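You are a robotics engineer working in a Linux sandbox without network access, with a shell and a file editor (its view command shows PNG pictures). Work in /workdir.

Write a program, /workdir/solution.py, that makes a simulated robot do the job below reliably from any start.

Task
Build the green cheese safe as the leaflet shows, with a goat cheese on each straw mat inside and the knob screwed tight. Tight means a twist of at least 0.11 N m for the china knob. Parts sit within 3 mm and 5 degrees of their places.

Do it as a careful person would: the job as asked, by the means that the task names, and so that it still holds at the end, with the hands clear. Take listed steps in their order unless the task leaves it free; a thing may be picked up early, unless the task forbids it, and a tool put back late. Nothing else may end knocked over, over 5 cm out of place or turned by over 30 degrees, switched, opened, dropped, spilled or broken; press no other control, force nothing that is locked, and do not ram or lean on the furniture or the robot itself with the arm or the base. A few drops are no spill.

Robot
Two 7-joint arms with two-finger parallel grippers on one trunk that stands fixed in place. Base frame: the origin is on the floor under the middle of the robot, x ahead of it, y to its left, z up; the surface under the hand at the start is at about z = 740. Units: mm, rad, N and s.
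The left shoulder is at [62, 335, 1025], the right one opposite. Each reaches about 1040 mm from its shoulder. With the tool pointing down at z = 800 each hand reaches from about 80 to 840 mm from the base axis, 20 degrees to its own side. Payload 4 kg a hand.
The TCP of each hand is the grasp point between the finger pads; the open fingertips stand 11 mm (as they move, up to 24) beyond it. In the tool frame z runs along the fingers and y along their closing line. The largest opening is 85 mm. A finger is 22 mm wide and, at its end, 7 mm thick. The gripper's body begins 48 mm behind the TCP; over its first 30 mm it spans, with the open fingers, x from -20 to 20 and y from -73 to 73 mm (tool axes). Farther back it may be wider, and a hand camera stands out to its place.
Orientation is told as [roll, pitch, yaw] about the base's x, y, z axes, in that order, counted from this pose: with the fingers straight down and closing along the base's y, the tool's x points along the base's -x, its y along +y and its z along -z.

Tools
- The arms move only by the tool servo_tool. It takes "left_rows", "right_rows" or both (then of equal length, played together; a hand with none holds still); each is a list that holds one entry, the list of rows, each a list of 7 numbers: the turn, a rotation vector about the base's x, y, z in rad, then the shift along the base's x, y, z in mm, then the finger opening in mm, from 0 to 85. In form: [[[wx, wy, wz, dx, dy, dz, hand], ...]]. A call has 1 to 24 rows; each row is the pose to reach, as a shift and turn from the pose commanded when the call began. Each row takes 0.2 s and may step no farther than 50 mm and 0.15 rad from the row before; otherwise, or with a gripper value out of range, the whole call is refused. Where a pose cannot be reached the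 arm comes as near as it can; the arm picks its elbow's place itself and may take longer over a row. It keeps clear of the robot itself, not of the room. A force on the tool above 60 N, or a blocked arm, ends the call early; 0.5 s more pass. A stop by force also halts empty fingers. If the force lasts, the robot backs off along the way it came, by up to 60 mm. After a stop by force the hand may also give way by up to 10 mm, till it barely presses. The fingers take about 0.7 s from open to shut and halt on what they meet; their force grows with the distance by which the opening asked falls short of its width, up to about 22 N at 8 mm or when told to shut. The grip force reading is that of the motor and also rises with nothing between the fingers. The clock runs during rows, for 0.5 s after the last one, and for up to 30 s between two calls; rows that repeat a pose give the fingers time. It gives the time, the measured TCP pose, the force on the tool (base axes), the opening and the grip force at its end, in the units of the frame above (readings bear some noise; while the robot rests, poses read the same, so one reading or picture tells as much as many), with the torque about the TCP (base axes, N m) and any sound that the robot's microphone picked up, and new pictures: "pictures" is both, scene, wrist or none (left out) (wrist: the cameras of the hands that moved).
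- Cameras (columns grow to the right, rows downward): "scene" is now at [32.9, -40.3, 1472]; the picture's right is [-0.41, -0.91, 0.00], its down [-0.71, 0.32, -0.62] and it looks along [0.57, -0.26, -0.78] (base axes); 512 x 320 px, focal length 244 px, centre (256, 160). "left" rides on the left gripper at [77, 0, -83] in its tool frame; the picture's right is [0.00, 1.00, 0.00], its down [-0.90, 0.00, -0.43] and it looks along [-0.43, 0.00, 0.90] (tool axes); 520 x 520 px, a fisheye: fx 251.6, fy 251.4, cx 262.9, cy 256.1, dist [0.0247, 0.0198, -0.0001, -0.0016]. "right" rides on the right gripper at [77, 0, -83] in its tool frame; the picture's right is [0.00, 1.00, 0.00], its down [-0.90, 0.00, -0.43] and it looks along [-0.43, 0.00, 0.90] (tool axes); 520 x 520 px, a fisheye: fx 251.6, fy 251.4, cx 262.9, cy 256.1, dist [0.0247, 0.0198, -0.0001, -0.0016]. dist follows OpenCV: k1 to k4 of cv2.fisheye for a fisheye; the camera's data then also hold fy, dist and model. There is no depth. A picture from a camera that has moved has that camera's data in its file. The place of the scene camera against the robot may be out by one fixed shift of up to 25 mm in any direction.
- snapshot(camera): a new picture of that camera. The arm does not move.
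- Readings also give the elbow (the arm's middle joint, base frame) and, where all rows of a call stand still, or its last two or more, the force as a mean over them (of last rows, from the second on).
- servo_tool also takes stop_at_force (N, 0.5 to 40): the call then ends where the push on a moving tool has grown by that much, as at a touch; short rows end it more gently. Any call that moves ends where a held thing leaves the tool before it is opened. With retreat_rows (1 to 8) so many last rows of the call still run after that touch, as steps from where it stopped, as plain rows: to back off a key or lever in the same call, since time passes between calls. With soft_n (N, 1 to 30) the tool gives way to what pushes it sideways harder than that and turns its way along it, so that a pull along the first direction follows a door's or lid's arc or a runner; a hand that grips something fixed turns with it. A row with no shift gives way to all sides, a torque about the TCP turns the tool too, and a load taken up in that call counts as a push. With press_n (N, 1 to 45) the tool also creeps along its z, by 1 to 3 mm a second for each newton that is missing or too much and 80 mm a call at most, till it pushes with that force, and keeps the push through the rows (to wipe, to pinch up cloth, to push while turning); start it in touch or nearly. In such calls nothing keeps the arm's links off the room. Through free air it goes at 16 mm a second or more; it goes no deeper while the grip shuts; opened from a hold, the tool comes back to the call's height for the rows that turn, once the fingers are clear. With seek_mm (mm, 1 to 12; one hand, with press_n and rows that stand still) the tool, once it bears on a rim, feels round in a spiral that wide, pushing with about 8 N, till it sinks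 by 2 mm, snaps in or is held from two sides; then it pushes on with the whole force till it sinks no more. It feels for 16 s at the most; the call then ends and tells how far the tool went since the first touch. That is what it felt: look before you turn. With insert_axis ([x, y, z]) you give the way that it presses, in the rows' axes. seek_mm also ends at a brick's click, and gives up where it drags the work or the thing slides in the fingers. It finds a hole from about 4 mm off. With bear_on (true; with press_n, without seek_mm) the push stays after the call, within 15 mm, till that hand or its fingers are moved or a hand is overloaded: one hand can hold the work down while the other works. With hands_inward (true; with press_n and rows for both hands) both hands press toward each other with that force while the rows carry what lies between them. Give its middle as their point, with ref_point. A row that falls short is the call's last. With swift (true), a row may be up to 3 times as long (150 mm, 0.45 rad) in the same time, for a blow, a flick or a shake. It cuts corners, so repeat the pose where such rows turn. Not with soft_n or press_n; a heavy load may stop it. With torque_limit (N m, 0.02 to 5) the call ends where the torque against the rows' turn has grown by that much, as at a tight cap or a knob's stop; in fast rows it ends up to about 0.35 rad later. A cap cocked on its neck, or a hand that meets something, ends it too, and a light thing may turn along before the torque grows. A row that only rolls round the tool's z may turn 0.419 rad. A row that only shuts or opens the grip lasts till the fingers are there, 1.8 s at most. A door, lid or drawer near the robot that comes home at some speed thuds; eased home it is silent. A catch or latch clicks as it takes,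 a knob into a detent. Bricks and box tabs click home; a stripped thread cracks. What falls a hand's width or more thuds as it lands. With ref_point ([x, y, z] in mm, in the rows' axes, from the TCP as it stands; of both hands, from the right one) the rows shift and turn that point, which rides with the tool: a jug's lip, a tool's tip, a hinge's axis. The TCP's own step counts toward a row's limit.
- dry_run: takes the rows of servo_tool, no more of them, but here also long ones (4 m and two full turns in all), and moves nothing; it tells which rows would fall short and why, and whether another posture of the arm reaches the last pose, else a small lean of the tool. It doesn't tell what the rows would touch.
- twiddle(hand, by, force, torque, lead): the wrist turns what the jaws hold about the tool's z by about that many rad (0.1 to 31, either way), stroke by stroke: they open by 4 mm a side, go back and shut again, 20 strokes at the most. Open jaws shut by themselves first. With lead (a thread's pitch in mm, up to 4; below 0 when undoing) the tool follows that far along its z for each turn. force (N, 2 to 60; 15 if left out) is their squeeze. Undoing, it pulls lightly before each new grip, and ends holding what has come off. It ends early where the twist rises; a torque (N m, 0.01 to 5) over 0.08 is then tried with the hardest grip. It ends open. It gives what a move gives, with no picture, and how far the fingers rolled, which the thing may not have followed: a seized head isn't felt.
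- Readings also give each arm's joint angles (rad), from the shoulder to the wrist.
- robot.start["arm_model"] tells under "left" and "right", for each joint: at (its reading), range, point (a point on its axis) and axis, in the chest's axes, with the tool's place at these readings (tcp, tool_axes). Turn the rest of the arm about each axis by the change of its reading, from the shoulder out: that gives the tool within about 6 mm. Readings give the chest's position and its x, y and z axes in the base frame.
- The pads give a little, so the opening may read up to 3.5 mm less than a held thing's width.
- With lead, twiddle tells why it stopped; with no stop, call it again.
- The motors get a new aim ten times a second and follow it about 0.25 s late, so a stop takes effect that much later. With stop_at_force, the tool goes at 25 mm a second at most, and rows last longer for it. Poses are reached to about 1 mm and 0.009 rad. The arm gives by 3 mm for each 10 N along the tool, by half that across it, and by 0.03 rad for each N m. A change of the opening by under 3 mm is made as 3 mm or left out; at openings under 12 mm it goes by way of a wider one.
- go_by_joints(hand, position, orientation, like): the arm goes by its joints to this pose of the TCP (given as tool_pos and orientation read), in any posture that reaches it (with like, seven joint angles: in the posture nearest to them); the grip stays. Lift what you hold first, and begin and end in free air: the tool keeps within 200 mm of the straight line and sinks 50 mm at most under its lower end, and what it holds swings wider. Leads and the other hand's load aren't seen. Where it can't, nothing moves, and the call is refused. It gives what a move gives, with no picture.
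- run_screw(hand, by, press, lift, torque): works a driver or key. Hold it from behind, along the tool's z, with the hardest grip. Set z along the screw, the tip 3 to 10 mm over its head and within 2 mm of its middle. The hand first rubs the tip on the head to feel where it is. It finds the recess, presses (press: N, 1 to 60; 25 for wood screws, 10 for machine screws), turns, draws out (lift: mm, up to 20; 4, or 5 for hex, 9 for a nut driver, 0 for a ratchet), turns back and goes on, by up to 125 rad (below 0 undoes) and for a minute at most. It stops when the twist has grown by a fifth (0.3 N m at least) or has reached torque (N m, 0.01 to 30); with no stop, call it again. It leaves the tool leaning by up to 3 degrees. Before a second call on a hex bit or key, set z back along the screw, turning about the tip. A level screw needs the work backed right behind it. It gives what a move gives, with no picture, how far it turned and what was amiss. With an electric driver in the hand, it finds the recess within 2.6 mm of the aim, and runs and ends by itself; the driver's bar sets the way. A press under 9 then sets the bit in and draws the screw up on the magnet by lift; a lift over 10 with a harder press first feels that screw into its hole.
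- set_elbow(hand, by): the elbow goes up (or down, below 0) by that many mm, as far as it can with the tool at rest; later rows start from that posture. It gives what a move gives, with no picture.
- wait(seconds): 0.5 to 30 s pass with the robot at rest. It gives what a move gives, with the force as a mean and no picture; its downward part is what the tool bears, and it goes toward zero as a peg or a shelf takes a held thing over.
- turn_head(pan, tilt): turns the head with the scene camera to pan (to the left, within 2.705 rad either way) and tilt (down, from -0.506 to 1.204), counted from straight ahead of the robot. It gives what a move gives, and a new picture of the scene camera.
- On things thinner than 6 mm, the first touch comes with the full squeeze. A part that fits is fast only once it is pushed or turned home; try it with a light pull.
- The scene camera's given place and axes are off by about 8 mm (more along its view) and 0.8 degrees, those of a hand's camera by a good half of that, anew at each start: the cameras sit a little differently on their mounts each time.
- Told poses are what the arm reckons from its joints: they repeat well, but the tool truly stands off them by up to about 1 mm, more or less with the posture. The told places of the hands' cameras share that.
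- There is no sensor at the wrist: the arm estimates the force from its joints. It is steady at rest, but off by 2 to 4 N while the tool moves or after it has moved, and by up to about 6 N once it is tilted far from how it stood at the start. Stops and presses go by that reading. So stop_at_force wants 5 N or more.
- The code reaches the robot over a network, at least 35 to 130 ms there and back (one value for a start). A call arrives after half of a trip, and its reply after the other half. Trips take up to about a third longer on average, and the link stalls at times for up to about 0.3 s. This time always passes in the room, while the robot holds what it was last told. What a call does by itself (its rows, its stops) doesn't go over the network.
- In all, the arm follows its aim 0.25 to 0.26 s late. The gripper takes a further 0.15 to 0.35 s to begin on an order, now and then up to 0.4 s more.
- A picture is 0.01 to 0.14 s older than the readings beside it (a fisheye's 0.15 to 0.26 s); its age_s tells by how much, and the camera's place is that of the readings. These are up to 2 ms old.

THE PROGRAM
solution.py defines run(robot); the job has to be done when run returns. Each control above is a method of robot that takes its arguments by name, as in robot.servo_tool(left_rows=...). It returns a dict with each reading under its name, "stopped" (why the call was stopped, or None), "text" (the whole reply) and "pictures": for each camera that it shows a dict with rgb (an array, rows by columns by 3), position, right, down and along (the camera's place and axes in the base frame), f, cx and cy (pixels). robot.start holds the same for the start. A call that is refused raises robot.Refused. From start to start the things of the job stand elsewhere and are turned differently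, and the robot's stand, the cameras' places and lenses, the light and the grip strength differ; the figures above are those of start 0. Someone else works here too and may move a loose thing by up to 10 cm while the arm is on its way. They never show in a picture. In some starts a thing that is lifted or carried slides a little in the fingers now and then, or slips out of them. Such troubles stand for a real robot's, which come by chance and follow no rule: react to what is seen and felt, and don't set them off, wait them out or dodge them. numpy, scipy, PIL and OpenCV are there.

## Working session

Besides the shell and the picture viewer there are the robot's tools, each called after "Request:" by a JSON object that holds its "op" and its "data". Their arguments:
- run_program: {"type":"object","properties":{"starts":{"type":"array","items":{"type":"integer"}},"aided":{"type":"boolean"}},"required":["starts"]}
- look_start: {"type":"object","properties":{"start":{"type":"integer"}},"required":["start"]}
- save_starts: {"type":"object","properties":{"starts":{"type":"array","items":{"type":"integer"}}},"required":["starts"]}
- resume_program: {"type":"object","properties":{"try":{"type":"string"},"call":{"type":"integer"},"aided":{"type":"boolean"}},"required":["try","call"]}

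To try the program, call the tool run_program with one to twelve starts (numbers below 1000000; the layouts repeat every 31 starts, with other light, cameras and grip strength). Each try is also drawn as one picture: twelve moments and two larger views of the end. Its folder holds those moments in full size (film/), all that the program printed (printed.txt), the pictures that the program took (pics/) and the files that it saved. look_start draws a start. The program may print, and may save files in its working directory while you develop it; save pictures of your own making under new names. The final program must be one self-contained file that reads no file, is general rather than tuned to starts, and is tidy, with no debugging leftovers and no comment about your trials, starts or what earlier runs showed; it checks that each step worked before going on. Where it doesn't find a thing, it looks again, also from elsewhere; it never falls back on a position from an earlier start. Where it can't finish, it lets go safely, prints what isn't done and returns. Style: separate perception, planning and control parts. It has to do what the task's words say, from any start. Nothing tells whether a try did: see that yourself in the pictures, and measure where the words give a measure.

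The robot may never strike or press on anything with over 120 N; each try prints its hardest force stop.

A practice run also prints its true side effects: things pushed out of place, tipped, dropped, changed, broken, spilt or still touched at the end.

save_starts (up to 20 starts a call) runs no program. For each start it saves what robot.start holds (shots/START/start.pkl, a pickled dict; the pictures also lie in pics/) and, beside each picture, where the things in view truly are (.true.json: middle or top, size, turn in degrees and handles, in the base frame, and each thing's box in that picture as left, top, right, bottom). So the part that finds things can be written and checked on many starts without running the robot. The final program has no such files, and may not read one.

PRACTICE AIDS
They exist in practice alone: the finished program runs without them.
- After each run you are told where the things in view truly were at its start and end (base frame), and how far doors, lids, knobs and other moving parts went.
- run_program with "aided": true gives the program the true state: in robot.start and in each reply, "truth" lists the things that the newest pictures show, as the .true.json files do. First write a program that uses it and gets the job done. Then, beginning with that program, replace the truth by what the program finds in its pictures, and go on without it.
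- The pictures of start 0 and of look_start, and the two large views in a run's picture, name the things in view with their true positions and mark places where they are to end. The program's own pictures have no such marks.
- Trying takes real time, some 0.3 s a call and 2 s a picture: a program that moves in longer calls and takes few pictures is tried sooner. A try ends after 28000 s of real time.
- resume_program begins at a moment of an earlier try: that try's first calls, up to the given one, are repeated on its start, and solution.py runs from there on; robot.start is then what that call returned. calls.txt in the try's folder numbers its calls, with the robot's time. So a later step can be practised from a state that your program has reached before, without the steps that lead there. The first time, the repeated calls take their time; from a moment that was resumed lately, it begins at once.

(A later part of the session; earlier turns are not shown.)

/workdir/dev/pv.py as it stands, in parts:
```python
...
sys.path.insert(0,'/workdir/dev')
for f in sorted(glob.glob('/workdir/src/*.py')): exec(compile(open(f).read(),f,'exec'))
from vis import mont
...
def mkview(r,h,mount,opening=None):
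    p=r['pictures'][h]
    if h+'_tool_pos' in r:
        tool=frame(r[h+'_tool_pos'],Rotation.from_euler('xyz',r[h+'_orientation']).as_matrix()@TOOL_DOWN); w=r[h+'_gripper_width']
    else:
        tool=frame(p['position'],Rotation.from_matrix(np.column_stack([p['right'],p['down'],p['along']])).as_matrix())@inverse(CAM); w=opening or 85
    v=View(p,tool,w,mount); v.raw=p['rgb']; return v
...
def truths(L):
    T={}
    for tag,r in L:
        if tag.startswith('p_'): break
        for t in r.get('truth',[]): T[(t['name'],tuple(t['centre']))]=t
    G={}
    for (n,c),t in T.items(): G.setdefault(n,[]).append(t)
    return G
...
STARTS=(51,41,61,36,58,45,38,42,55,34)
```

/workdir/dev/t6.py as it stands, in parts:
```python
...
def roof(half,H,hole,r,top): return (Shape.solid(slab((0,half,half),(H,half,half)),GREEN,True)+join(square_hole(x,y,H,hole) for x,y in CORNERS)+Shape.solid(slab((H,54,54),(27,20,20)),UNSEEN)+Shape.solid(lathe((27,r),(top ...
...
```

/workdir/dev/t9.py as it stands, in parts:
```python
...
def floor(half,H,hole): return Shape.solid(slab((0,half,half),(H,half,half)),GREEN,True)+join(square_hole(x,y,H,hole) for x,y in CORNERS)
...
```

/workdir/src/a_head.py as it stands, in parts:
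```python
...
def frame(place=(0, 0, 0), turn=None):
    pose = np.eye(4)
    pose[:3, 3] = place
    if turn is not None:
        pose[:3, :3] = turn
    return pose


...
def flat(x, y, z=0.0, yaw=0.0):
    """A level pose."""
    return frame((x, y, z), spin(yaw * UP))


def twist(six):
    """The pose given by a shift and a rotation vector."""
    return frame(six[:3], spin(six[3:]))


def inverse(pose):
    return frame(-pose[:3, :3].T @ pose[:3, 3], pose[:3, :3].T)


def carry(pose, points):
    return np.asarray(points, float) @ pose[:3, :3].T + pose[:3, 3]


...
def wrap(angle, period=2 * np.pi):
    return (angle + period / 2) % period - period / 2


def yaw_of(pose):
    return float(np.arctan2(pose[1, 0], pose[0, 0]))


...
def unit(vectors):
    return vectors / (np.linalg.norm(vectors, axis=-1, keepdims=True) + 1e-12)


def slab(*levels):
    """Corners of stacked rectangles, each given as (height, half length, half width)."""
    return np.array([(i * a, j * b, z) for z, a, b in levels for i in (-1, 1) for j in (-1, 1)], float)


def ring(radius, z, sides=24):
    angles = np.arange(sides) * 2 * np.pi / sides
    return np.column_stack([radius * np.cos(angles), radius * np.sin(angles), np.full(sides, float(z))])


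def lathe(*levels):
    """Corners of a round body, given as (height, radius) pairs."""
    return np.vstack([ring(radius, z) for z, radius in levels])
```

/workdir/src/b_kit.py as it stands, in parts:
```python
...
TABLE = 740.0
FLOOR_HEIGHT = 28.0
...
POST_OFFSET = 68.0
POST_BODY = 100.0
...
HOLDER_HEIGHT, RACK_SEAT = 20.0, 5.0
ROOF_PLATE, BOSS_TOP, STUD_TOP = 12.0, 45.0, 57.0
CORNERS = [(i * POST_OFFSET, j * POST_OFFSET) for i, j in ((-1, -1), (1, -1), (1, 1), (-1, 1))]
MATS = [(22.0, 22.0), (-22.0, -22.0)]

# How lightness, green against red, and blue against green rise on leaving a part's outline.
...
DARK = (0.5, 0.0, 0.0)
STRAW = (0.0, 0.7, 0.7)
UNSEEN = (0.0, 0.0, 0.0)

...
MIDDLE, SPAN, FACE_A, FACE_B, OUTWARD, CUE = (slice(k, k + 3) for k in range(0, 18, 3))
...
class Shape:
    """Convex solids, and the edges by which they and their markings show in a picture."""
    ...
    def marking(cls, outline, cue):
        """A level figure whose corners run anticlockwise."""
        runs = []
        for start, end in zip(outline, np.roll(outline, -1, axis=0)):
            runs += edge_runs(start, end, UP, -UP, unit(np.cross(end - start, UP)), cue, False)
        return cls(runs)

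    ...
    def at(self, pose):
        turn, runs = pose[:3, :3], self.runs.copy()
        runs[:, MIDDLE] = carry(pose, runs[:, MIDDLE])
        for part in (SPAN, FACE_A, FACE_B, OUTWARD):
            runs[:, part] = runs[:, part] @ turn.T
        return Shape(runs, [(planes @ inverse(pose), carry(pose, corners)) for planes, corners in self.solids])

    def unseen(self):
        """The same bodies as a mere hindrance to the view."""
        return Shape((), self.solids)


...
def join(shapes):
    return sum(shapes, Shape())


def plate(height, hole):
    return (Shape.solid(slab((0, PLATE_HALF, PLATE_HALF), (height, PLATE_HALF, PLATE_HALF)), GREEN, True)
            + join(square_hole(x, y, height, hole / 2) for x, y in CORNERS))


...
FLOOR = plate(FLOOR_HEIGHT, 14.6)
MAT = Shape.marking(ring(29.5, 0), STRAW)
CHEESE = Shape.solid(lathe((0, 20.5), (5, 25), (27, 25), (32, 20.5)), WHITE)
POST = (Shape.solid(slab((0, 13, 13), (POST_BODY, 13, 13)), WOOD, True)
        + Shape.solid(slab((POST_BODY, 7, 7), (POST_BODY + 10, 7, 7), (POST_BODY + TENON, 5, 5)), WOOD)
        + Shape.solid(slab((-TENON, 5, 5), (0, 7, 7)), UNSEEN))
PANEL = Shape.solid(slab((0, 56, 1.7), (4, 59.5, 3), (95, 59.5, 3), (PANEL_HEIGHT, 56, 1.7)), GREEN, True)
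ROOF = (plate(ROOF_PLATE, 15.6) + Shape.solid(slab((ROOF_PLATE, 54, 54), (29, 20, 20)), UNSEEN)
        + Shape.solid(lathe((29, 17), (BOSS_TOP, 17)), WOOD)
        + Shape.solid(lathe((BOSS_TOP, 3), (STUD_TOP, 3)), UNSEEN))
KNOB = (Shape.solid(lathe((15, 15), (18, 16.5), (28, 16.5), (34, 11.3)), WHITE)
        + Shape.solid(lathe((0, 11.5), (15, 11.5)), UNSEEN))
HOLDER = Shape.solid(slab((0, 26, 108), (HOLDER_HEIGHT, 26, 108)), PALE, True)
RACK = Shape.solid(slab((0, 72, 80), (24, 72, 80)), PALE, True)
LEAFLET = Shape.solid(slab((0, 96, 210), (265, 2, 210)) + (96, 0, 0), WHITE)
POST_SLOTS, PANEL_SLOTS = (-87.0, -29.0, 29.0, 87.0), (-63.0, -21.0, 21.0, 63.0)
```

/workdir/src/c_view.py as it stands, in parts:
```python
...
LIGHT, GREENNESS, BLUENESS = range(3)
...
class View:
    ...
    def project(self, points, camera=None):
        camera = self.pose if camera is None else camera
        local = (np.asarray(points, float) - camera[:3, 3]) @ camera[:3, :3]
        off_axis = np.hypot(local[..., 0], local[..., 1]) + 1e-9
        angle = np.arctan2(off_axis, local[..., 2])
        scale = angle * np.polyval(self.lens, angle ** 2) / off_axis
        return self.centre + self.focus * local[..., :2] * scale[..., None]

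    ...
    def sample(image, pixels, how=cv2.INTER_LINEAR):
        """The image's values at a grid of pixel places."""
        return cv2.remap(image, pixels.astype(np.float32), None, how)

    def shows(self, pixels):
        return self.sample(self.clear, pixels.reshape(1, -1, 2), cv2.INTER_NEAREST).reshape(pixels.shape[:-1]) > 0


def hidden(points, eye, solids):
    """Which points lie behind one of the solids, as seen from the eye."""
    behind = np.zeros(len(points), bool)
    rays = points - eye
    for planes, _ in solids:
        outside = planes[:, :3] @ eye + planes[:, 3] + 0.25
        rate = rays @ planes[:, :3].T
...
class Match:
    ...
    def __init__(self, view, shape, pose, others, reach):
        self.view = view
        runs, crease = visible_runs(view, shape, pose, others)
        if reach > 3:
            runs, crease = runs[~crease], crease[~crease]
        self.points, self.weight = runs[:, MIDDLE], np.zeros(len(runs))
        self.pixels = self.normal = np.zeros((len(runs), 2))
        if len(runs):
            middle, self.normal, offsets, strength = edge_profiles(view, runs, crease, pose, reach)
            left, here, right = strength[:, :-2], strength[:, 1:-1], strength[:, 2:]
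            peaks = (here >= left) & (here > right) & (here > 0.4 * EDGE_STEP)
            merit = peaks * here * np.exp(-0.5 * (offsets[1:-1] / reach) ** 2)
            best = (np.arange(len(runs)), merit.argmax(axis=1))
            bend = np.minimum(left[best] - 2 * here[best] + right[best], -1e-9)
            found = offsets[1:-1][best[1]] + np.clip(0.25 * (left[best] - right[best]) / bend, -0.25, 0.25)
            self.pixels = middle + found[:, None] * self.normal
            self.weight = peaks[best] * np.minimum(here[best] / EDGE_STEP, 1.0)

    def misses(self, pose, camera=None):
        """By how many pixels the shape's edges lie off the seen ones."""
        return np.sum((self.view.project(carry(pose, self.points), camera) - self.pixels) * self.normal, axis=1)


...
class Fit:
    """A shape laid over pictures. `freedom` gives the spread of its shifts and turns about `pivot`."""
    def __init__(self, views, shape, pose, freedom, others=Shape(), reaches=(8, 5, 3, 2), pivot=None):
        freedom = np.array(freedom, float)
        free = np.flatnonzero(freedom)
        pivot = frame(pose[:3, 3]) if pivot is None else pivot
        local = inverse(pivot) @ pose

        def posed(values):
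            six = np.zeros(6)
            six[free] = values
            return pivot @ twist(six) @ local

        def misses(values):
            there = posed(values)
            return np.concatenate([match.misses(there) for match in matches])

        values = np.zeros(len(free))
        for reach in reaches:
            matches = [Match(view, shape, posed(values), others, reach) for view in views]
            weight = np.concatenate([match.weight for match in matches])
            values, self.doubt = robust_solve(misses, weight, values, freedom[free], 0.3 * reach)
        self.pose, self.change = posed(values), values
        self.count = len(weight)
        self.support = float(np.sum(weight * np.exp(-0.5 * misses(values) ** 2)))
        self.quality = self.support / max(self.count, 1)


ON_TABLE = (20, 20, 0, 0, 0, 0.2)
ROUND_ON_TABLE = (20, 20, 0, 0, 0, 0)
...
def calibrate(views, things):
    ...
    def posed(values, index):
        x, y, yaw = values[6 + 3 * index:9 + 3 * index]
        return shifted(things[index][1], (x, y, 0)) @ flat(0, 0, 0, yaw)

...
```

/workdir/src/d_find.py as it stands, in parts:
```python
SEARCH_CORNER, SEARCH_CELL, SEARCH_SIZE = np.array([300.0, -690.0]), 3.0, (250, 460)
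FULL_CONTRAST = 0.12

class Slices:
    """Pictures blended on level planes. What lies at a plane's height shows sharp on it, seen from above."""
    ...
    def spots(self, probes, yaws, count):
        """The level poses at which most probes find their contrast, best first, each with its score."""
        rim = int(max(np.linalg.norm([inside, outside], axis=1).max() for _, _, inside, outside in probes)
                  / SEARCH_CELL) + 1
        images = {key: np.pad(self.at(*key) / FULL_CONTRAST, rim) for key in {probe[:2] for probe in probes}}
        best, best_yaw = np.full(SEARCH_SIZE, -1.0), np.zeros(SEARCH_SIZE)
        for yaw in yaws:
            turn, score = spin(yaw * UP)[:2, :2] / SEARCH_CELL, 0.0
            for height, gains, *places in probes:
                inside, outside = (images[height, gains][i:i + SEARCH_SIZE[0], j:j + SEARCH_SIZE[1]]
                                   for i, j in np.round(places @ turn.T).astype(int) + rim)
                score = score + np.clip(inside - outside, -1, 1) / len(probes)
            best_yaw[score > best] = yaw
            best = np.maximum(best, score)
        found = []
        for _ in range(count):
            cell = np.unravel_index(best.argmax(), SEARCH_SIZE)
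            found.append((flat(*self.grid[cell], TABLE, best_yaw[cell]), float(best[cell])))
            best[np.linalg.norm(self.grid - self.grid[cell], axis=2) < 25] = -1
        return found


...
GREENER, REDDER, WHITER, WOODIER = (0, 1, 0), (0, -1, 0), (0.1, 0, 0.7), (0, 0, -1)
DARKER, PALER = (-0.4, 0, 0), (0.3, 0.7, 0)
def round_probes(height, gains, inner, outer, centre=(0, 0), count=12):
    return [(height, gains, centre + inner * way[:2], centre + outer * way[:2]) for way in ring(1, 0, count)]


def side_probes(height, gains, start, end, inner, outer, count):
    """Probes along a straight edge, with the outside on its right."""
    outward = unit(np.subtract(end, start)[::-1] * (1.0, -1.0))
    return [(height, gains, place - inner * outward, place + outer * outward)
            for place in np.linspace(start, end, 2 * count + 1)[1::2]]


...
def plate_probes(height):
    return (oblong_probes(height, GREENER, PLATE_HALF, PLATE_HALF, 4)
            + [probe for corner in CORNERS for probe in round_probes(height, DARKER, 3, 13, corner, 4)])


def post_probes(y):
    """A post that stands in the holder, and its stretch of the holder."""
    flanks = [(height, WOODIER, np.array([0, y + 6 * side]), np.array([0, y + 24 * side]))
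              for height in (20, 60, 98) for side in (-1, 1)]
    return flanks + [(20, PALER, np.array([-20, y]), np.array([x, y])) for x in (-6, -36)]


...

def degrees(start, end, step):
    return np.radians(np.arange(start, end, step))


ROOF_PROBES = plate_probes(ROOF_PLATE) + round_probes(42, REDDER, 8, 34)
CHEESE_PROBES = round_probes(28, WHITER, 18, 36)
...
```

```bash
cd /workdir; python3 - <<'E'
p='src/b_kit.py'; s=open(p).read()
s=s.replace("plate(ROOF_PLATE, 15.6)","plate(ROOF_PLATE, 16.0)")
s=s.replace("POST_SLOTS, PANEL_SLOTS = (-87.0, -29.0, 29.0, 87.0), (-63.0, -21.0, 21.0, 63.0)\n",'''
POST_SLOTS = [flat(0, y, HOLDER_HEIGHT) for y in (-87, -29, 29, 87)]
PANEL_SLOTS = [flat(0, y, RACK_SEAT) for y in (-63, -21, 21, 63)]

# The parts' places on the floor, and the knob's on the roof.
MAT_PLACES = [flat(22 * side, 22 * side, FLOOR_HEIGHT) for side in (-1, 1)]
POST_PLACES = [turned(k * QUARTER) @ flat(-POST_OFFSET, -POST_OFFSET, FLOOR_HEIGHT) for k in range(4)]
PANEL_PLACES = [turned(k * QUARTER) @ flat(0, -POST_OFFSET, FLOOR_HEIGHT) for k in range(4)]
ROOF_PLACE = flat(0, 0, FLOOR_HEIGHT + POST_BODY)
KNOB_PLACE = flat(0, 0, BOSS_TOP)
''')
s=s.replace("MATS = [(22.0, 22.0), (-22.0, -22.0)]\n","")
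s=s.replace("MAT = Shape.marking(ring(29.5, 0), STRAW)\n","").replace("STRAW = (0.0, 0.7, 0.7)\n","")
open(p,'w').write(s)
p='src/a_head.py'; s=open(p).read()
s=s.replace('''def twist(six):''','''def turned(yaw):
    return flat(0, 0, 0, yaw)


def twist(six):''')
s=s.replace('''def slab(*levels):''','''def degrees(start, end, step):
    return np.radians(np.arange(start, end, step))


def slab(*levels):''')
open(p,'w').write(s)
p='src/c_view.py'; s=open(p).read()
s=s.replace("self.points, self.weight = runs[:, MIDDLE], np.zeros(len(runs))","self.points, self.outline, self.weight = runs[:, MIDDLE], ~crease, np.zeros(len(runs))")
s=s.replace('''        self.count = len(weight)
        self.support = float(np.sum(weight * np.exp(-0.5 * misses(values) ** 2)))
''','''        outline = np.concatenate([match.outline for match in matches])
        self.count = int(outline.sum())
        self.support = float(np.sum(outline * weight * np.exp(-0.5 * misses(values) ** 2)))
''')
s=s.replace("@ flat(0, 0, 0, yaw)","@ turned(yaw)")
s=s.replace('''    def shows(self, pixels):
        return self.sample(self.clear, pixels.reshape(1, -1, 2), cv2.INTER_NEAREST).reshape(pixels.shape[:-1]) > 0
''','''    def shows(self, pixels):
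        columns, rows = np.moveaxis(np.clip(pixels.round().astype(int), 0, min(self.clear.shape) - 1), -1, 0)
        return self.clear[rows, columns] > 0

    def colours(self, points, others):
        """The channels' values at points in the room, and which of these the view shows."""
        pixels = self.project(points)
        seen = self.shows(pixels) & ~hidden(points, self.pose[:3, 3], others.solids)
        return self.sample(self.planes, pixels[None])[0], seen
''')
open(p,'w').write(s)
p='src/d_find.py'; s=open(p).read()
s=s.replace("np.clip(inside - outside, -1, 1)","np.tanh(inside - outside)").replace("FULL_CONTRAST = 0.12","FULL_CONTRAST = 0.15")
i=s.index('def post_probes(y)')
s=s[:i]+'''def moved_probes(probes, pose):
    turn, place = pose[:2, :2], pose[:2, 3]
    return [(round(height + pose[2, 3]), gains, turn @ inside + place, turn @ outside + place)
            for height, gains, inside, outside in probes]


FLOOR_PROBES = plate_probes(FLOOR_HEIGHT)
ROOF_PROBES = plate_probes(ROOF_PLATE) + round_probes(42, REDDER, 8, 34)
CHEESE_PROBES = round_probes(28, WHITER, 18, 34)
KNOB_PROBES = round_probes(28, WHITER, 10, 23)
POST_PROBES = [(height, WOODIER, np.array([0, 6 * side]), np.array([0, 24 * side]))
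               for height in (0, 40, 78) for side in (-1, 1)]
PANEL_PROBES = [(93, GREENER, np.array([x, 0]), np.array([x * reach, side])) for x in (-51, -18, 18, 51)
                for reach, side in ((1, -12), (1, 12), (1.4, 0)) if side or abs(x) > 50]
HOLDER_PROBES = [(HOLDER_HEIGHT, PALER, np.array([-20, y]), np.array([-36, y])) for y in np.linspace(-98, 98, 8)]
RACK_PROBES = [(24, PALER, np.array([67 * side, y]), np.array([82 * side, y]))
               for y in (-42, 0, 42) for side in (-1, 1)]
LEAFLET_PROBES = (side_probes(0, WHITER, (0, 210), (0, -210), 6, 7, 24)
                  + [probe for z in (0, 42) for side in (-1, 1) for probe in side_probes(
                      z, WHITER, *[(0.36 * z + x, 210 * side) for x in (30, 5)[::side]], 8, 12, 2)])

# How each kind of thing is searched for: its probes, and the yaws at which they are tried.
LOOKS = {
    "roof": (ROOF_PROBES, degrees(0, 90, 4)),
    "floor": (FLOOR_PROBES, degrees(0, 90, 4)),
    "rack": (RACK_PROBES, degrees(-180, 180, 4)),
    "holder": (HOLDER_PROBES, degrees(-80, 81, 4)),
    "leaflet": (LEAFLET_PROBES, degrees(-40, 41, 2)),
    "cheese": (CHEESE_PROBES, [0.0]),
    "knob": (KNOB_PROBES, [0.0]),
    "post": (POST_PROBES, degrees(0, 90, 15)),
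    "panel": (PANEL_PROBES, degrees(0, 180, 4)),
}
SHAPES = {"roof": ROOF, "floor": FLOOR, "rack": RACK, "holder": HOLDER, "leaflet": LEAFLET,
          "cheese": CHEESE, "knob": KNOB, "post": POST, "panel": PANEL}
SEEN_WELL = 0.55


def mats_turn(views, floor):
    """The turn of the floor's frame that brings the mats, which are yellower than the floor, to their places."""
    yellowness = np.zeros(2)
    for view in views:
        patches = [carry(floor @ turned(turn) @ place, lathe((0, 7), (0, 14)))
                   for turn in (0, QUARTER) for place in MAT_PLACES]
        colours, seen = view.colours(np.vstack(patches), Shape())
        if seen.all():
            yellowness -= (colours[:, GREENNESS] + colours[:, BLUENESS]).reshape(2, -1).mean(axis=1)
    return turned(QUARTER * yellowness.argmax())


def grooves_turn(views, post, others):
    """The turn of a post's frame that points its x and y out of the grooves, which show as dark stripes."""
    across = np.array([(13.3, y, z) for z in range(25, 96, 7) for y in (-9, 0, 9)], float)
    grooved = np.zeros(4)
    for view, side in itertools.product(views, range(4)):
        face = post @ turned(side * QUARTER)
        sight = view.pose[:3, 3] - carry(face, (13, 0, 60))
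        width = unit(sight[:2]) @ face[:2, 0] * 7 * view.focus[0] / np.linalg.norm(sight)
        colours, seen = view.colours(carry(face, across), others)
        light, seen = colours[:, LIGHT].reshape(-1, 3), seen.reshape(-1, 3).all(axis=1)
        if width > 2.5 and seen.sum() > 3:
            darkness = np.median((light[:, [0, 2]].min(axis=1) - light[:, 1])[seen])
            grooved[side] += width * np.clip(darkness - 0.08, -0.1, 0.1)
    return turned(QUARTER * np.argmax([grooved @ np.roll((1, 1, -1, -1), side) for side in range(4)]))


class Thing:
    """Something on the table or borne by another thing. `place` is its pose on its bearer, None till it is found."""

    def __init__(self, name, bearer=None, place=None):
        self.name, self.shape, self.bearer, self.place = name, SHAPES[name], bearer, place
        self.built = False

    @property
    def root(self):
        return self.bearer.root if self.bearer else self

    @property
    def known(self):
        return self.place is not None and self.root.place is not None

    @property
    def pose(self):
        return self.bearer.pose @ self.place if self.bearer else self.place

    def put(self, pose, bearer=None):
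        self.bearer, self.place = bearer, inverse(bearer.pose) @ pose if bearer else pose


class Room:
    """What is known of the things on the table."""

    def __init__(self):
        self.roof, self.floor, self.rack, self.holder, self.leaflet, *self.cheeses, self.knob = self.things = [
            Thing(name) for name in ("roof", "floor", "rack", "holder", "leaflet", "cheese", "cheese", "knob")]
        self.posts = [Thing("post", self.holder, slot) for slot in POST_SLOTS]
        self.panels = [Thing("panel", self.rack, slot) for slot in PANEL_SLOTS]
        self.things += self.posts + self.panels

    def load(self, thing):
        """The thing and all that it bears, each with its pose in the thing's frame."""
        return [(thing, np.eye(4))] + [(upper, other.place @ place) for other in self.things if other.bearer is thing
                                       for upper, place in self.load(other)]

    def whole(self, thing):
        return join(part.shape.at(place) for part, place in self.load(thing))

    def around(self, *things):
        """The bodies of everything but these things and their loads."""
        left_out = [part for thing in things for part, _ in self.load(thing)]
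        return join(other.shape.at(other.pose).unseen() for other in self.things
                    if other.known and other not in left_out)

    def fit(self, thing, views, pose=None, freedom=None, **options):
        if freedom is None:
            freedom = ON_TABLE if len(LOOKS[thing.name][1]) > 1 else ROUND_ON_TABLE
        return Fit(views, self.whole(thing), thing.pose if pose is None else pose, freedom,
                   self.around(thing), **options)

    def candidates(self, thing, slices, count):
        """Where the thing could stand on the table without being inside another."""
        probes = [probe for part, place in self.load(thing) for probe in moved_probes(LOOKS[part.name][0], place)]
        taken = [(other.pose, other.shape.solids[0]) for other in self.things
                 if other.known and other.root is other and other is not thing]
        return [pose for pose, _ in slices.spots(probes, LOOKS[thing.name][1], count)
                if all((planes @ inverse(there) @ (*pose[:2, 3], TABLE + 10, 1)).max() > 12
                       for there, (planes, _) in taken)]

    def search(self, thing, slices):
        thing.place = None
        fits = [self.fit(thing, slices.views, pose) for pose in self.candidates(thing, slices, 8)[:5]]
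        best = max(fits, key=lambda fit: fit.support / (fit.count + 10), default=None)
        note("search", thing.name, [(round(f.quality, 2), f.count, *f.pose[:2, 3].round().tolist()) for f in fits])  #DEV
        if best and best.quality > (0.3 if thing is self.leaflet else SEEN_WELL):
            thing.put(best.pose)

    def update(self, views):
        """Brings all things up to date from views of the whole table; tells which were not found."""
        slices, lost = Slices(views), []
        for thing in [thing for thing in self.things if not thing.bearer]:
            fit = self.fit(thing, views) if thing.known else None
            if fit and fit.quality > SEEN_WELL:
                thing.put(fit.pose)
            elif not (fit and thing is self.leaflet):
                thing.place = None
                lost.append(thing)
        for thing in lost:
            self.search(thing, slices)
        if self.floor.known and len(self.load(self.floor)) == 1:
            self.floor.place = self.floor.place @ mats_turn(views, self.floor.pose)
        for post in self.posts:
            if post.known and not post.built:
                post.place = post.place @ grooves_turn(views, post.pose, self.around(post))
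        return [thing for thing in lost if not thing.known]


'''
open(p,'w').write(s)
p='dev/pv.py'; s=open(p).read()
s=s.replace("for f in sorted(glob","note=lambda *a:None\nfor f in sorted(glob",1)
open(p,'w').write(s)
E
cat > dev/t12.py <<'E'
from pv import *
import pv,time
CAL=pickle.load(open('/workdir/dev/cal.pkl','rb'))
NAMES={'floor':'cheese safe floor','roof':'cheese safe roof','cheese':'goat cheese','knob':'china knob','post':'grooved post','panel':'gauze panel','holder':'post holder','rack':'panel holder','leaflet':'cheese safe leaflet'}
for s in STARTS:
    L=load(s); G=truths(L); Ld=dict(L); t0=time.time(); out=[]
    pv.note=lambda a,n,f:out.append(n+' '+' '.join('%.2f'%q for q in sorted([x[0] for x in f])[::-1][:2]))
    V=[mkview(Ld[t],h,CAL[s,h] if (s,h)!=(45,'right') else np.zeros(6)) for t in 'ACB' for h in ('left','right')]
    R=Room(); lost=R.update(V); print(s,'%.1fs'%(time.time()-t0),[t.name for t in lost],' | '.join(out)); out=[]
    for t in R.things:
        if not t.known or NAMES[t.name] not in G: continue
        c=carry(t.pose,(96,0,0)) if t.name=='leaflet' else t.pose[:3,3]
        u=min(G[NAMES[t.name]],key=lambda u:np.linalg.norm(c[:2]-u['centre'][:2]))
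        per={'post':360,'floor':180,'panel':180}.get(t.name,90)
        out.append('%s %.1f%s'%(t.name[:3],np.linalg.norm(c[:2]-u['centre'][:2]),'' if t.name in('cheese','knob') else '/%.0f'%wrap(np.degrees(yaw_of(t.pose))-u['yaw'],per)))
    print('      ',' '.join(out))
E
python3 dev/t12.py
```

```text
51 3.3s [] roof 0.71 0.17 | floor 0.65 0.24 | rack 0.60 0.43 | holder 0.66 0.52 | leaflet 0.59 0.55 | cheese 0.75 0.66 | cheese 0.66 0.38 | knob 0.59 0.37
       roo 1.8/-0 flo 2.0/-0 rac 3.4/0 hol 2.9/-0 lea 3.0/-0 che 1.3 che 3.2 kno 0.8 pos 3.1/-0 pos 3.4/-0 pos 3.0/-0 pos 2.6/-0 pan 2.9/0 pan 3.0/0 pan 2.4/0 pan 2.4/0
41 3.2s [] roof 0.89 0.18 | floor 0.67 0.29 | rack 0.63 0.46 | holder 0.64 0.47 | leaflet 0.64 0.46 | cheese 0.81 0.72 | cheese 0.72 0.38 | knob 0.77 0.47
       roo 0.5/-0 flo 0.7/-0 rac 3.0/-0 hol 3.0/-1 lea 1.9/-0 che 2.2 che 1.0 kno 1.2 pos 4.5/-1 pos 3.5/-91 pos 2.5/-1 pos 2.5/-1 pan 2.5/-0 pan 2.8/-0 pan 2.2/-0 pan 2.5/-0
61 3.2s [] roof 0.89 0.17 | floor 0.63 0.21 | rack 0.71 0.50 | holder 0.65 0.47 | leaflet 0.70 0.47 | cheese 0.83 0.77 | cheese 0.77 0.34 | knob 0.77 0.43
       roo 2.1/0 flo 0.9/-0 rac 0.9/0 hol 1.0/-0 lea 2.8/0 che 1.3 che 1.6 kno 2.0 pos 0.8/-0 pos 0.9/-0 pos 1.1/-0 pos 1.1/-0 pan 0.5/0 pan 0.7/0 pan 0.7/0 pan 0.9/0
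36 3.4s [] roof 0.87 0.25 | floor 0.73 0.26 | rack 0.70 0.48 | holder 0.65 0.50 | leaflet 0.73 0.55 | cheese 0.90 0.88 | cheese 0.88 0.43 | knob 0.72 0.51
       roo 2.4/0 flo 1.0/-0 rac 1.1/0 hol 1.7/-0 lea 0.5/0 che 1.3 che 1.6 kno 2.6 pos 2.2/-0 pos 2.2/-0 pos 2.2/-0 pos 2.2/-0 pan 1.3/0 pan 1.0/0 pan 0.8/0 pan 1.6/0
58 3.3s [] roof 0.79 0.12 | floor 0.62 0.25 | rack 0.63 0.49 | holder 0.64 0.49 | leaflet 0.76 0.57 | cheese 0.91 0.77 | cheese 0.77 0.41 | knob 0.78 0.54
       roo 1.0/0 flo 0.5/0 rac 0.4/0 hol 0.7/1 lea 1.8/-1 che 1.5 che 1.4 kno 2.0 pos 0.4/1 pos 1.1/1 pos 1.3/91 pos 1.0/91 pan 0.3/0 pan 0.9/0 pan 0.2/0 pan 0.5/0
45 2.9s ['floor', 'rack', 'holder'] roof 0.62 0.22 | floor 0.54 0.26 | rack 0.54 0.37 | holder 0.51 0.42 | leaflet 0.57 0.43 | cheese 0.64 0.55 | cheese 0.55 0.29 | knob 0.82 0.36
       roo 1.6/0 lea 6.1/-1 che 2.3 che 1.2 kno 3.5
38 3.3s [] roof 0.79 0.16 | floor 0.64 0.26 | rack 0.64 0.45 | holder 0.65 0.49 | leaflet 0.72 0.72 | cheese 0.78 0.77 | cheese 0.78 0.35 | knob 0.71 0.48
       roo 1.0/-0 flo 0.6/-1 rac 0.5/-0 hol 0.5/1 lea 3.8/-0 che 1.1 che 3.0 kno 1.9 pos 1.1/1 pos 1.3/1 pos 0.3/91 pos 0.8/1 pan 0.3/-0 pan 0.5/-0 pan 0.8/-0 pan 0.5/-0
42 3.3s [] roof 0.93 0.20 | floor 0.75 0.26 | rack 0.76 0.54 | holder 0.66 0.48 | leaflet 0.72 0.55 | cheese 0.86 0.84 | cheese 0.86 0.37 | knob 0.68 0.38
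       roo 0.8/-1 flo 0.9/0 rac 1.0/0 hol 0.4/-0 lea 3.1/-0 che 0.3 che 1.9 kno 0.8 pos 1.2/-0 pos 0.7/-0 pos 1.1/90 pos 0.6/-0 pan 1.1/0 pan 1.2/0 pan 1.1/0 pan 0.6/0
55 3.3s [] roof 0.88 0.22 | floor 0.74 0.25 | rack 0.78 0.60 | holder 0.69 0.53 | leaflet 0.72 0.54 | cheese 0.90 0.90 | cheese 0.90 0.33 | knob 0.83 0.28
       roo 0.8/-0 flo 1.2/0 rac 1.5/0 hol 0.7/0 lea 2.8/0 che 1.2 che 2.3 kno 0.7 pos 0.8/0 pos 0.5/0 pos 0.4/0 pos 0.6/0 pan 1.5/0 pan 1.0/0 pan 0.5/0 pan 0.1/0
34 3.3s [] roof 0.77 0.29 | floor 0.74 0.13 | rack 0.68 0.53 | holder 0.68 0.50 | leaflet 0.72 0.54 | cheese 0.83 0.67 | cheese 0.67 0.31 | knob 0.65 0.42
       roo 1.4/-0 flo 1.4/-0 rac 1.0/-0 hol 1.2/-0 lea 2.5/-0 che 1.7 che 3.0 kno 2.8 pos 0.9/-0 pos 1.1/-0 pos 1.3/-0 pos 0.6/-0 pan 0.8/-0 pan 0.6/-0 pan 0.4/-0 pan 0.3/-0
```

```bash
cd /workdir; ls; wc -l src/*.py dev/*.py; cat src/a_head.py src/b_kit.py
```

```text
dev
lay.py
pics
runs
shots
solution.py
src
start0
v
  105 src/a_head.py
  119 src/b_kit.py
  234 src/c_view.py
  234 src/d_find.py
   32 dev/dims.py
   23 dev/e1.py
   38 dev/e2.py
   49 dev/e3.py
   37 dev/e4.py
   13 dev/e5.py
   45 dev/e6.py
    7 dev/laytab.py
    9 dev/mont.py
   50 dev/pv.py
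   26 dev/reach.py
   15 dev/t1.py
   19 dev/t10.py
   14 dev/t11.py
   16 dev/t12.py
   14 dev/t2.py
    7 dev/t3.py
   26 dev/t4.py
   32 dev/t5.py
   44 dev/t6.py
    6 dev/t7.py
    7 dev/t8.py
   31 dev/t9.py
   36 dev/vis.py
   42 dev/xlib.py
 1330 total
"""Builds the cheese safe: cheeses on the mats, posts, panels, roof, knob screwed tight.

Parts of this file: geometry, the kit, perception, planning, control, the job.
Units are mm, rad and N; poses are 4x4 matrices in the robot's base frame.
"""
import itertools
from collections import namedtuple

import cv2
import numpy as np
from scipy.spatial import ConvexHull
from scipy.spatial.transform import Rotation


# =====================================================================================
# Geometry
# =====================================================================================

UP = np.array([0.0, 0.0, 1.0])
QUARTER = np.pi / 2
TOOL_DOWN = np.diag([-1.0, 1.0, -1.0])


def frame(place=(0, 0, 0), turn=None):
    pose = np.eye(4)
    pose[:3, 3] = place
    if turn is not None:
        pose[:3, :3] = turn
    return pose


def spin(vector):
    return Rotation.from_rotvec(np.asarray(vector, float)).as_matrix()


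def flat(x, y, z=0.0, yaw=0.0):
    """A level pose."""
    return frame((x, y, z), spin(yaw * UP))


def turned(yaw):
    return flat(0, 0, 0, yaw)


def twist(six):
    """The pose given by a shift and a rotation vector."""
    return frame(six[:3], spin(six[3:]))


def inverse(pose):
    return frame(-pose[:3, :3].T @ pose[:3, 3], pose[:3, :3].T)


def carry(pose, points):
    return np.asarray(points, float) @ pose[:3, :3].T + pose[:3, 3]


def shifted(pose, by):
    return frame(pose[:3, 3] + by, pose[:3, :3])


def wrap(angle, period=2 * np.pi):
    return (angle + period / 2) % period - period / 2


def yaw_of(pose):
    return float(np.arctan2(pose[1, 0], pose[0, 0]))


def tilt_of(pose):
    return float(np.arccos(np.clip(pose[2, 2], -1, 1)))


def turn_between(start, end):
    return Rotation.from_matrix(end[:3, :3] @ start[:3, :3].T).as_rotvec()


def distance(one, other):
    """The distance of two poses as seen from above."""
    return float(np.linalg.norm(one[:2, 3] - other[:2, 3]))


def unit(vectors):
    return vectors / (np.linalg.norm(vectors, axis=-1, keepdims=True) + 1e-12)


def degrees(start, end, step):
    return np.radians(np.arange(start, end, step))


def slab(*levels):
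    """Corners of stacked rectangles, each given as (height, half length, half width)."""
    return np.array([(i * a, j * b, z) for z, a, b in levels for i in (-1, 1) for j in (-1, 1)], float)


def ring(radius, z, sides=24):
    angles = np.arange(sides) * 2 * np.pi / sides
    return np.column_stack([radius * np.cos(angles), radius * np.sin(angles), np.full(sides, float(z))])


def lathe(*levels):
    """Corners of a round body, given as (height, radius) pairs."""
    return np.vstack([ring(radius, z) for z, radius in levels])


# =====================================================================================
# The kit: sizes and outlines of its parts
# =====================================================================================

TABLE = 740.0
FLOOR_HEIGHT = 28.0
PLATE_HALF = 88.0
POST_OFFSET = 68.0
POST_BODY = 100.0
TENON = 14.0
PANEL_HEIGHT = 99.0
HOLDER_HEIGHT, RACK_SEAT = 20.0, 5.0
ROOF_PLATE, BOSS_TOP, STUD_TOP = 12.0, 45.0, 57.0
CORNERS = [(i * POST_OFFSET, j * POST_OFFSET) for i, j in ((-1, -1), (1, -1), (1, 1), (-1, 1))]

# How lightness, green against red, and blue against green rise on leaving a part's outline.
GREEN = (0.0, -1.0, 0.0)
WOOD = (0.0, 0.0, 1.0)
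WHITE = (0.0, -0.3, -1.0)
PALE = (-0.4, -1.0, 0.0)
DARK = (0.5, 0.0, 0.0)
UNSEEN = (0.0, 0.0, 0.0)

# An edge is cut into runs: middle, half span, the two faces' normals, outward side, cue, sharpness.
MIDDLE, SPAN, FACE_A, FACE_B, OUTWARD, CUE = (slice(k, k + 3) for k in range(0, 18, 3))
SHARP = 18
RUN_LENGTH = 7.0


def edge_runs(start, end, face_a, face_b, outward, cue, sharp):
    count = max(1, int(round(np.linalg.norm(end - start) / RUN_LENGTH)))
    step = (end - start) / count
    return [np.r_[start + step * (k + 0.5), step * 0.35, face_a, face_b, outward, cue, sharp] for k in range(count)]


class Shape:
    """Convex solids, and the edges by which they and their markings show in a picture."""

    def __init__(self, runs=(), solids=()):
        self.runs = np.array(runs, float).reshape(-1, SHARP + 1)
        self.solids = list(solids)

    @classmethod
    def solid(cls, corners, cue, creases=False):
        hull = ConvexHull(corners)
        planes, runs = hull.equations, []
        for one, others in enumerate(hull.neighbors):
            for other in others:
                a, b = planes[one, :3], planes[other, :3]
                if other > one and a @ b < 0.9999 and any(cue):
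                    ends = hull.points[np.intersect1d(hull.simplices[one], hull.simplices[other])]
                    runs += edge_runs(*ends, a, b, unit(a + b), cue, creases and a @ b < 0.8)
        return cls(runs, [(np.unique(planes.round(5) + 0.0, axis=0), hull.points[hull.vertices])])

    @classmethod
    def marking(cls, outline, cue):
        """A level figure whose corners run anticlockwise."""
        runs = []
        for start, end in zip(outline, np.roll(outline, -1, axis=0)):
            runs += edge_runs(start, end, UP, -UP, unit(np.cross(end - start, UP)), cue, False)
        return cls(runs)

    def __add__(self, other):
        return Shape(np.vstack([self.runs, other.runs]), self.solids + other.solids)

    def at(self, pose):
        turn, runs = pose[:3, :3], self.runs.copy()
        runs[:, MIDDLE] = carry(pose, runs[:, MIDDLE])
        for part in (SPAN, FACE_A, FACE_B, OUTWARD):
            runs[:, part] = runs[:, part] @ turn.T
        return Shape(runs, [(planes @ inverse(pose), carry(pose, corners)) for planes, corners in self.solids])

    def unseen(self):
        """The same bodies as a mere hindrance to the view."""
        return Shape((), self.solids)


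def square_hole(x, y, z, half):
    return Shape.marking(np.array([(x + i * half, y + j * half, z)
                                   for i, j in ((-1, -1), (1, -1), (1, 1), (-1, 1))]), DARK)


def join(shapes):
    return sum(shapes, Shape())


def plate(height, hole):
    return (Shape.solid(slab((0, PLATE_HALF, PLATE_HALF), (height, PLATE_HALF, PLATE_HALF)), GREEN, True)
            + join(square_hole(x, y, height, hole / 2) for x, y in CORNERS))


# Each thing has its origin in the middle of the face on which it rests. A post's is in its lower
# shoulder, and its grooves face +x and +y. The leaflet's is in its front foot, and it leans toward +x.
FLOOR = plate(FLOOR_HEIGHT, 14.6)
CHEESE = Shape.solid(lathe((0, 20.5), (5, 25), (27, 25), (32, 20.5)), WHITE)
POST = (Shape.solid(slab((0, 13, 13), (POST_BODY, 13, 13)), WOOD, True)
        + Shape.solid(slab((POST_BODY, 7, 7), (POST_BODY + 10, 7, 7), (POST_BODY + TENON, 5, 5)), WOOD)
        + Shape.solid(slab((-TENON, 5, 5), (0, 7, 7)), UNSEEN))
PANEL = Shape.solid(slab((0, 56, 1.7), (4, 59.5, 3), (95, 59.5, 3), (PANEL_HEIGHT, 56, 1.7)), GREEN, True)
ROOF = (plate(ROOF_PLATE, 16.0) + Shape.solid(slab((ROOF_PLATE, 54, 54), (29, 20, 20)), UNSEEN)
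        + Shape.solid(lathe((29, 17), (BOSS_TOP, 17)), WOOD)
        + Shape.solid(lathe((BOSS_TOP, 3), (STUD_TOP, 3)), UNSEEN))
KNOB = (Shape.solid(lathe((15, 15), (18, 16.5), (28, 16.5), (34, 11.3)), WHITE)
        + Shape.solid(lathe((0, 11.5), (15, 11.5)), UNSEEN))
HOLDER = Shape.solid(slab((0, 26, 108), (HOLDER_HEIGHT, 26, 108)), PALE, True)
RACK = Shape.solid(slab((0, 72, 80), (24, 72, 80)), PALE, True)
LEAFLET = Shape.solid(slab((0, 96, 210), (265, 2, 210)) + (96, 0, 0), WHITE)

POST_SLOTS = [flat(0, y, HOLDER_HEIGHT) for y in (-87, -29, 29, 87)]
PANEL_SLOTS = [flat(0, y, RACK_SEAT) for y in (-63, -21, 21, 63)]

# The parts' places on the floor, and the knob's on the roof.
MAT_PLACES = [flat(22 * side, 22 * side, FLOOR_HEIGHT) for side in (-1, 1)]
POST_PLACES = [turned(k * QUARTER) @ flat(-POST_OFFSET, -POST_OFFSET, FLOOR_HEIGHT) for k in range(4)]
PANEL_PLACES = [turned(k * QUARTER) @ flat(0, -POST_OFFSET, FLOOR_HEIGHT) for k in range(4)]
ROOF_PLACE = flat(0, 0, FLOOR_HEIGHT + POST_BODY)
KNOB_PLACE = flat(0, 0, BOSS_TOP)
```

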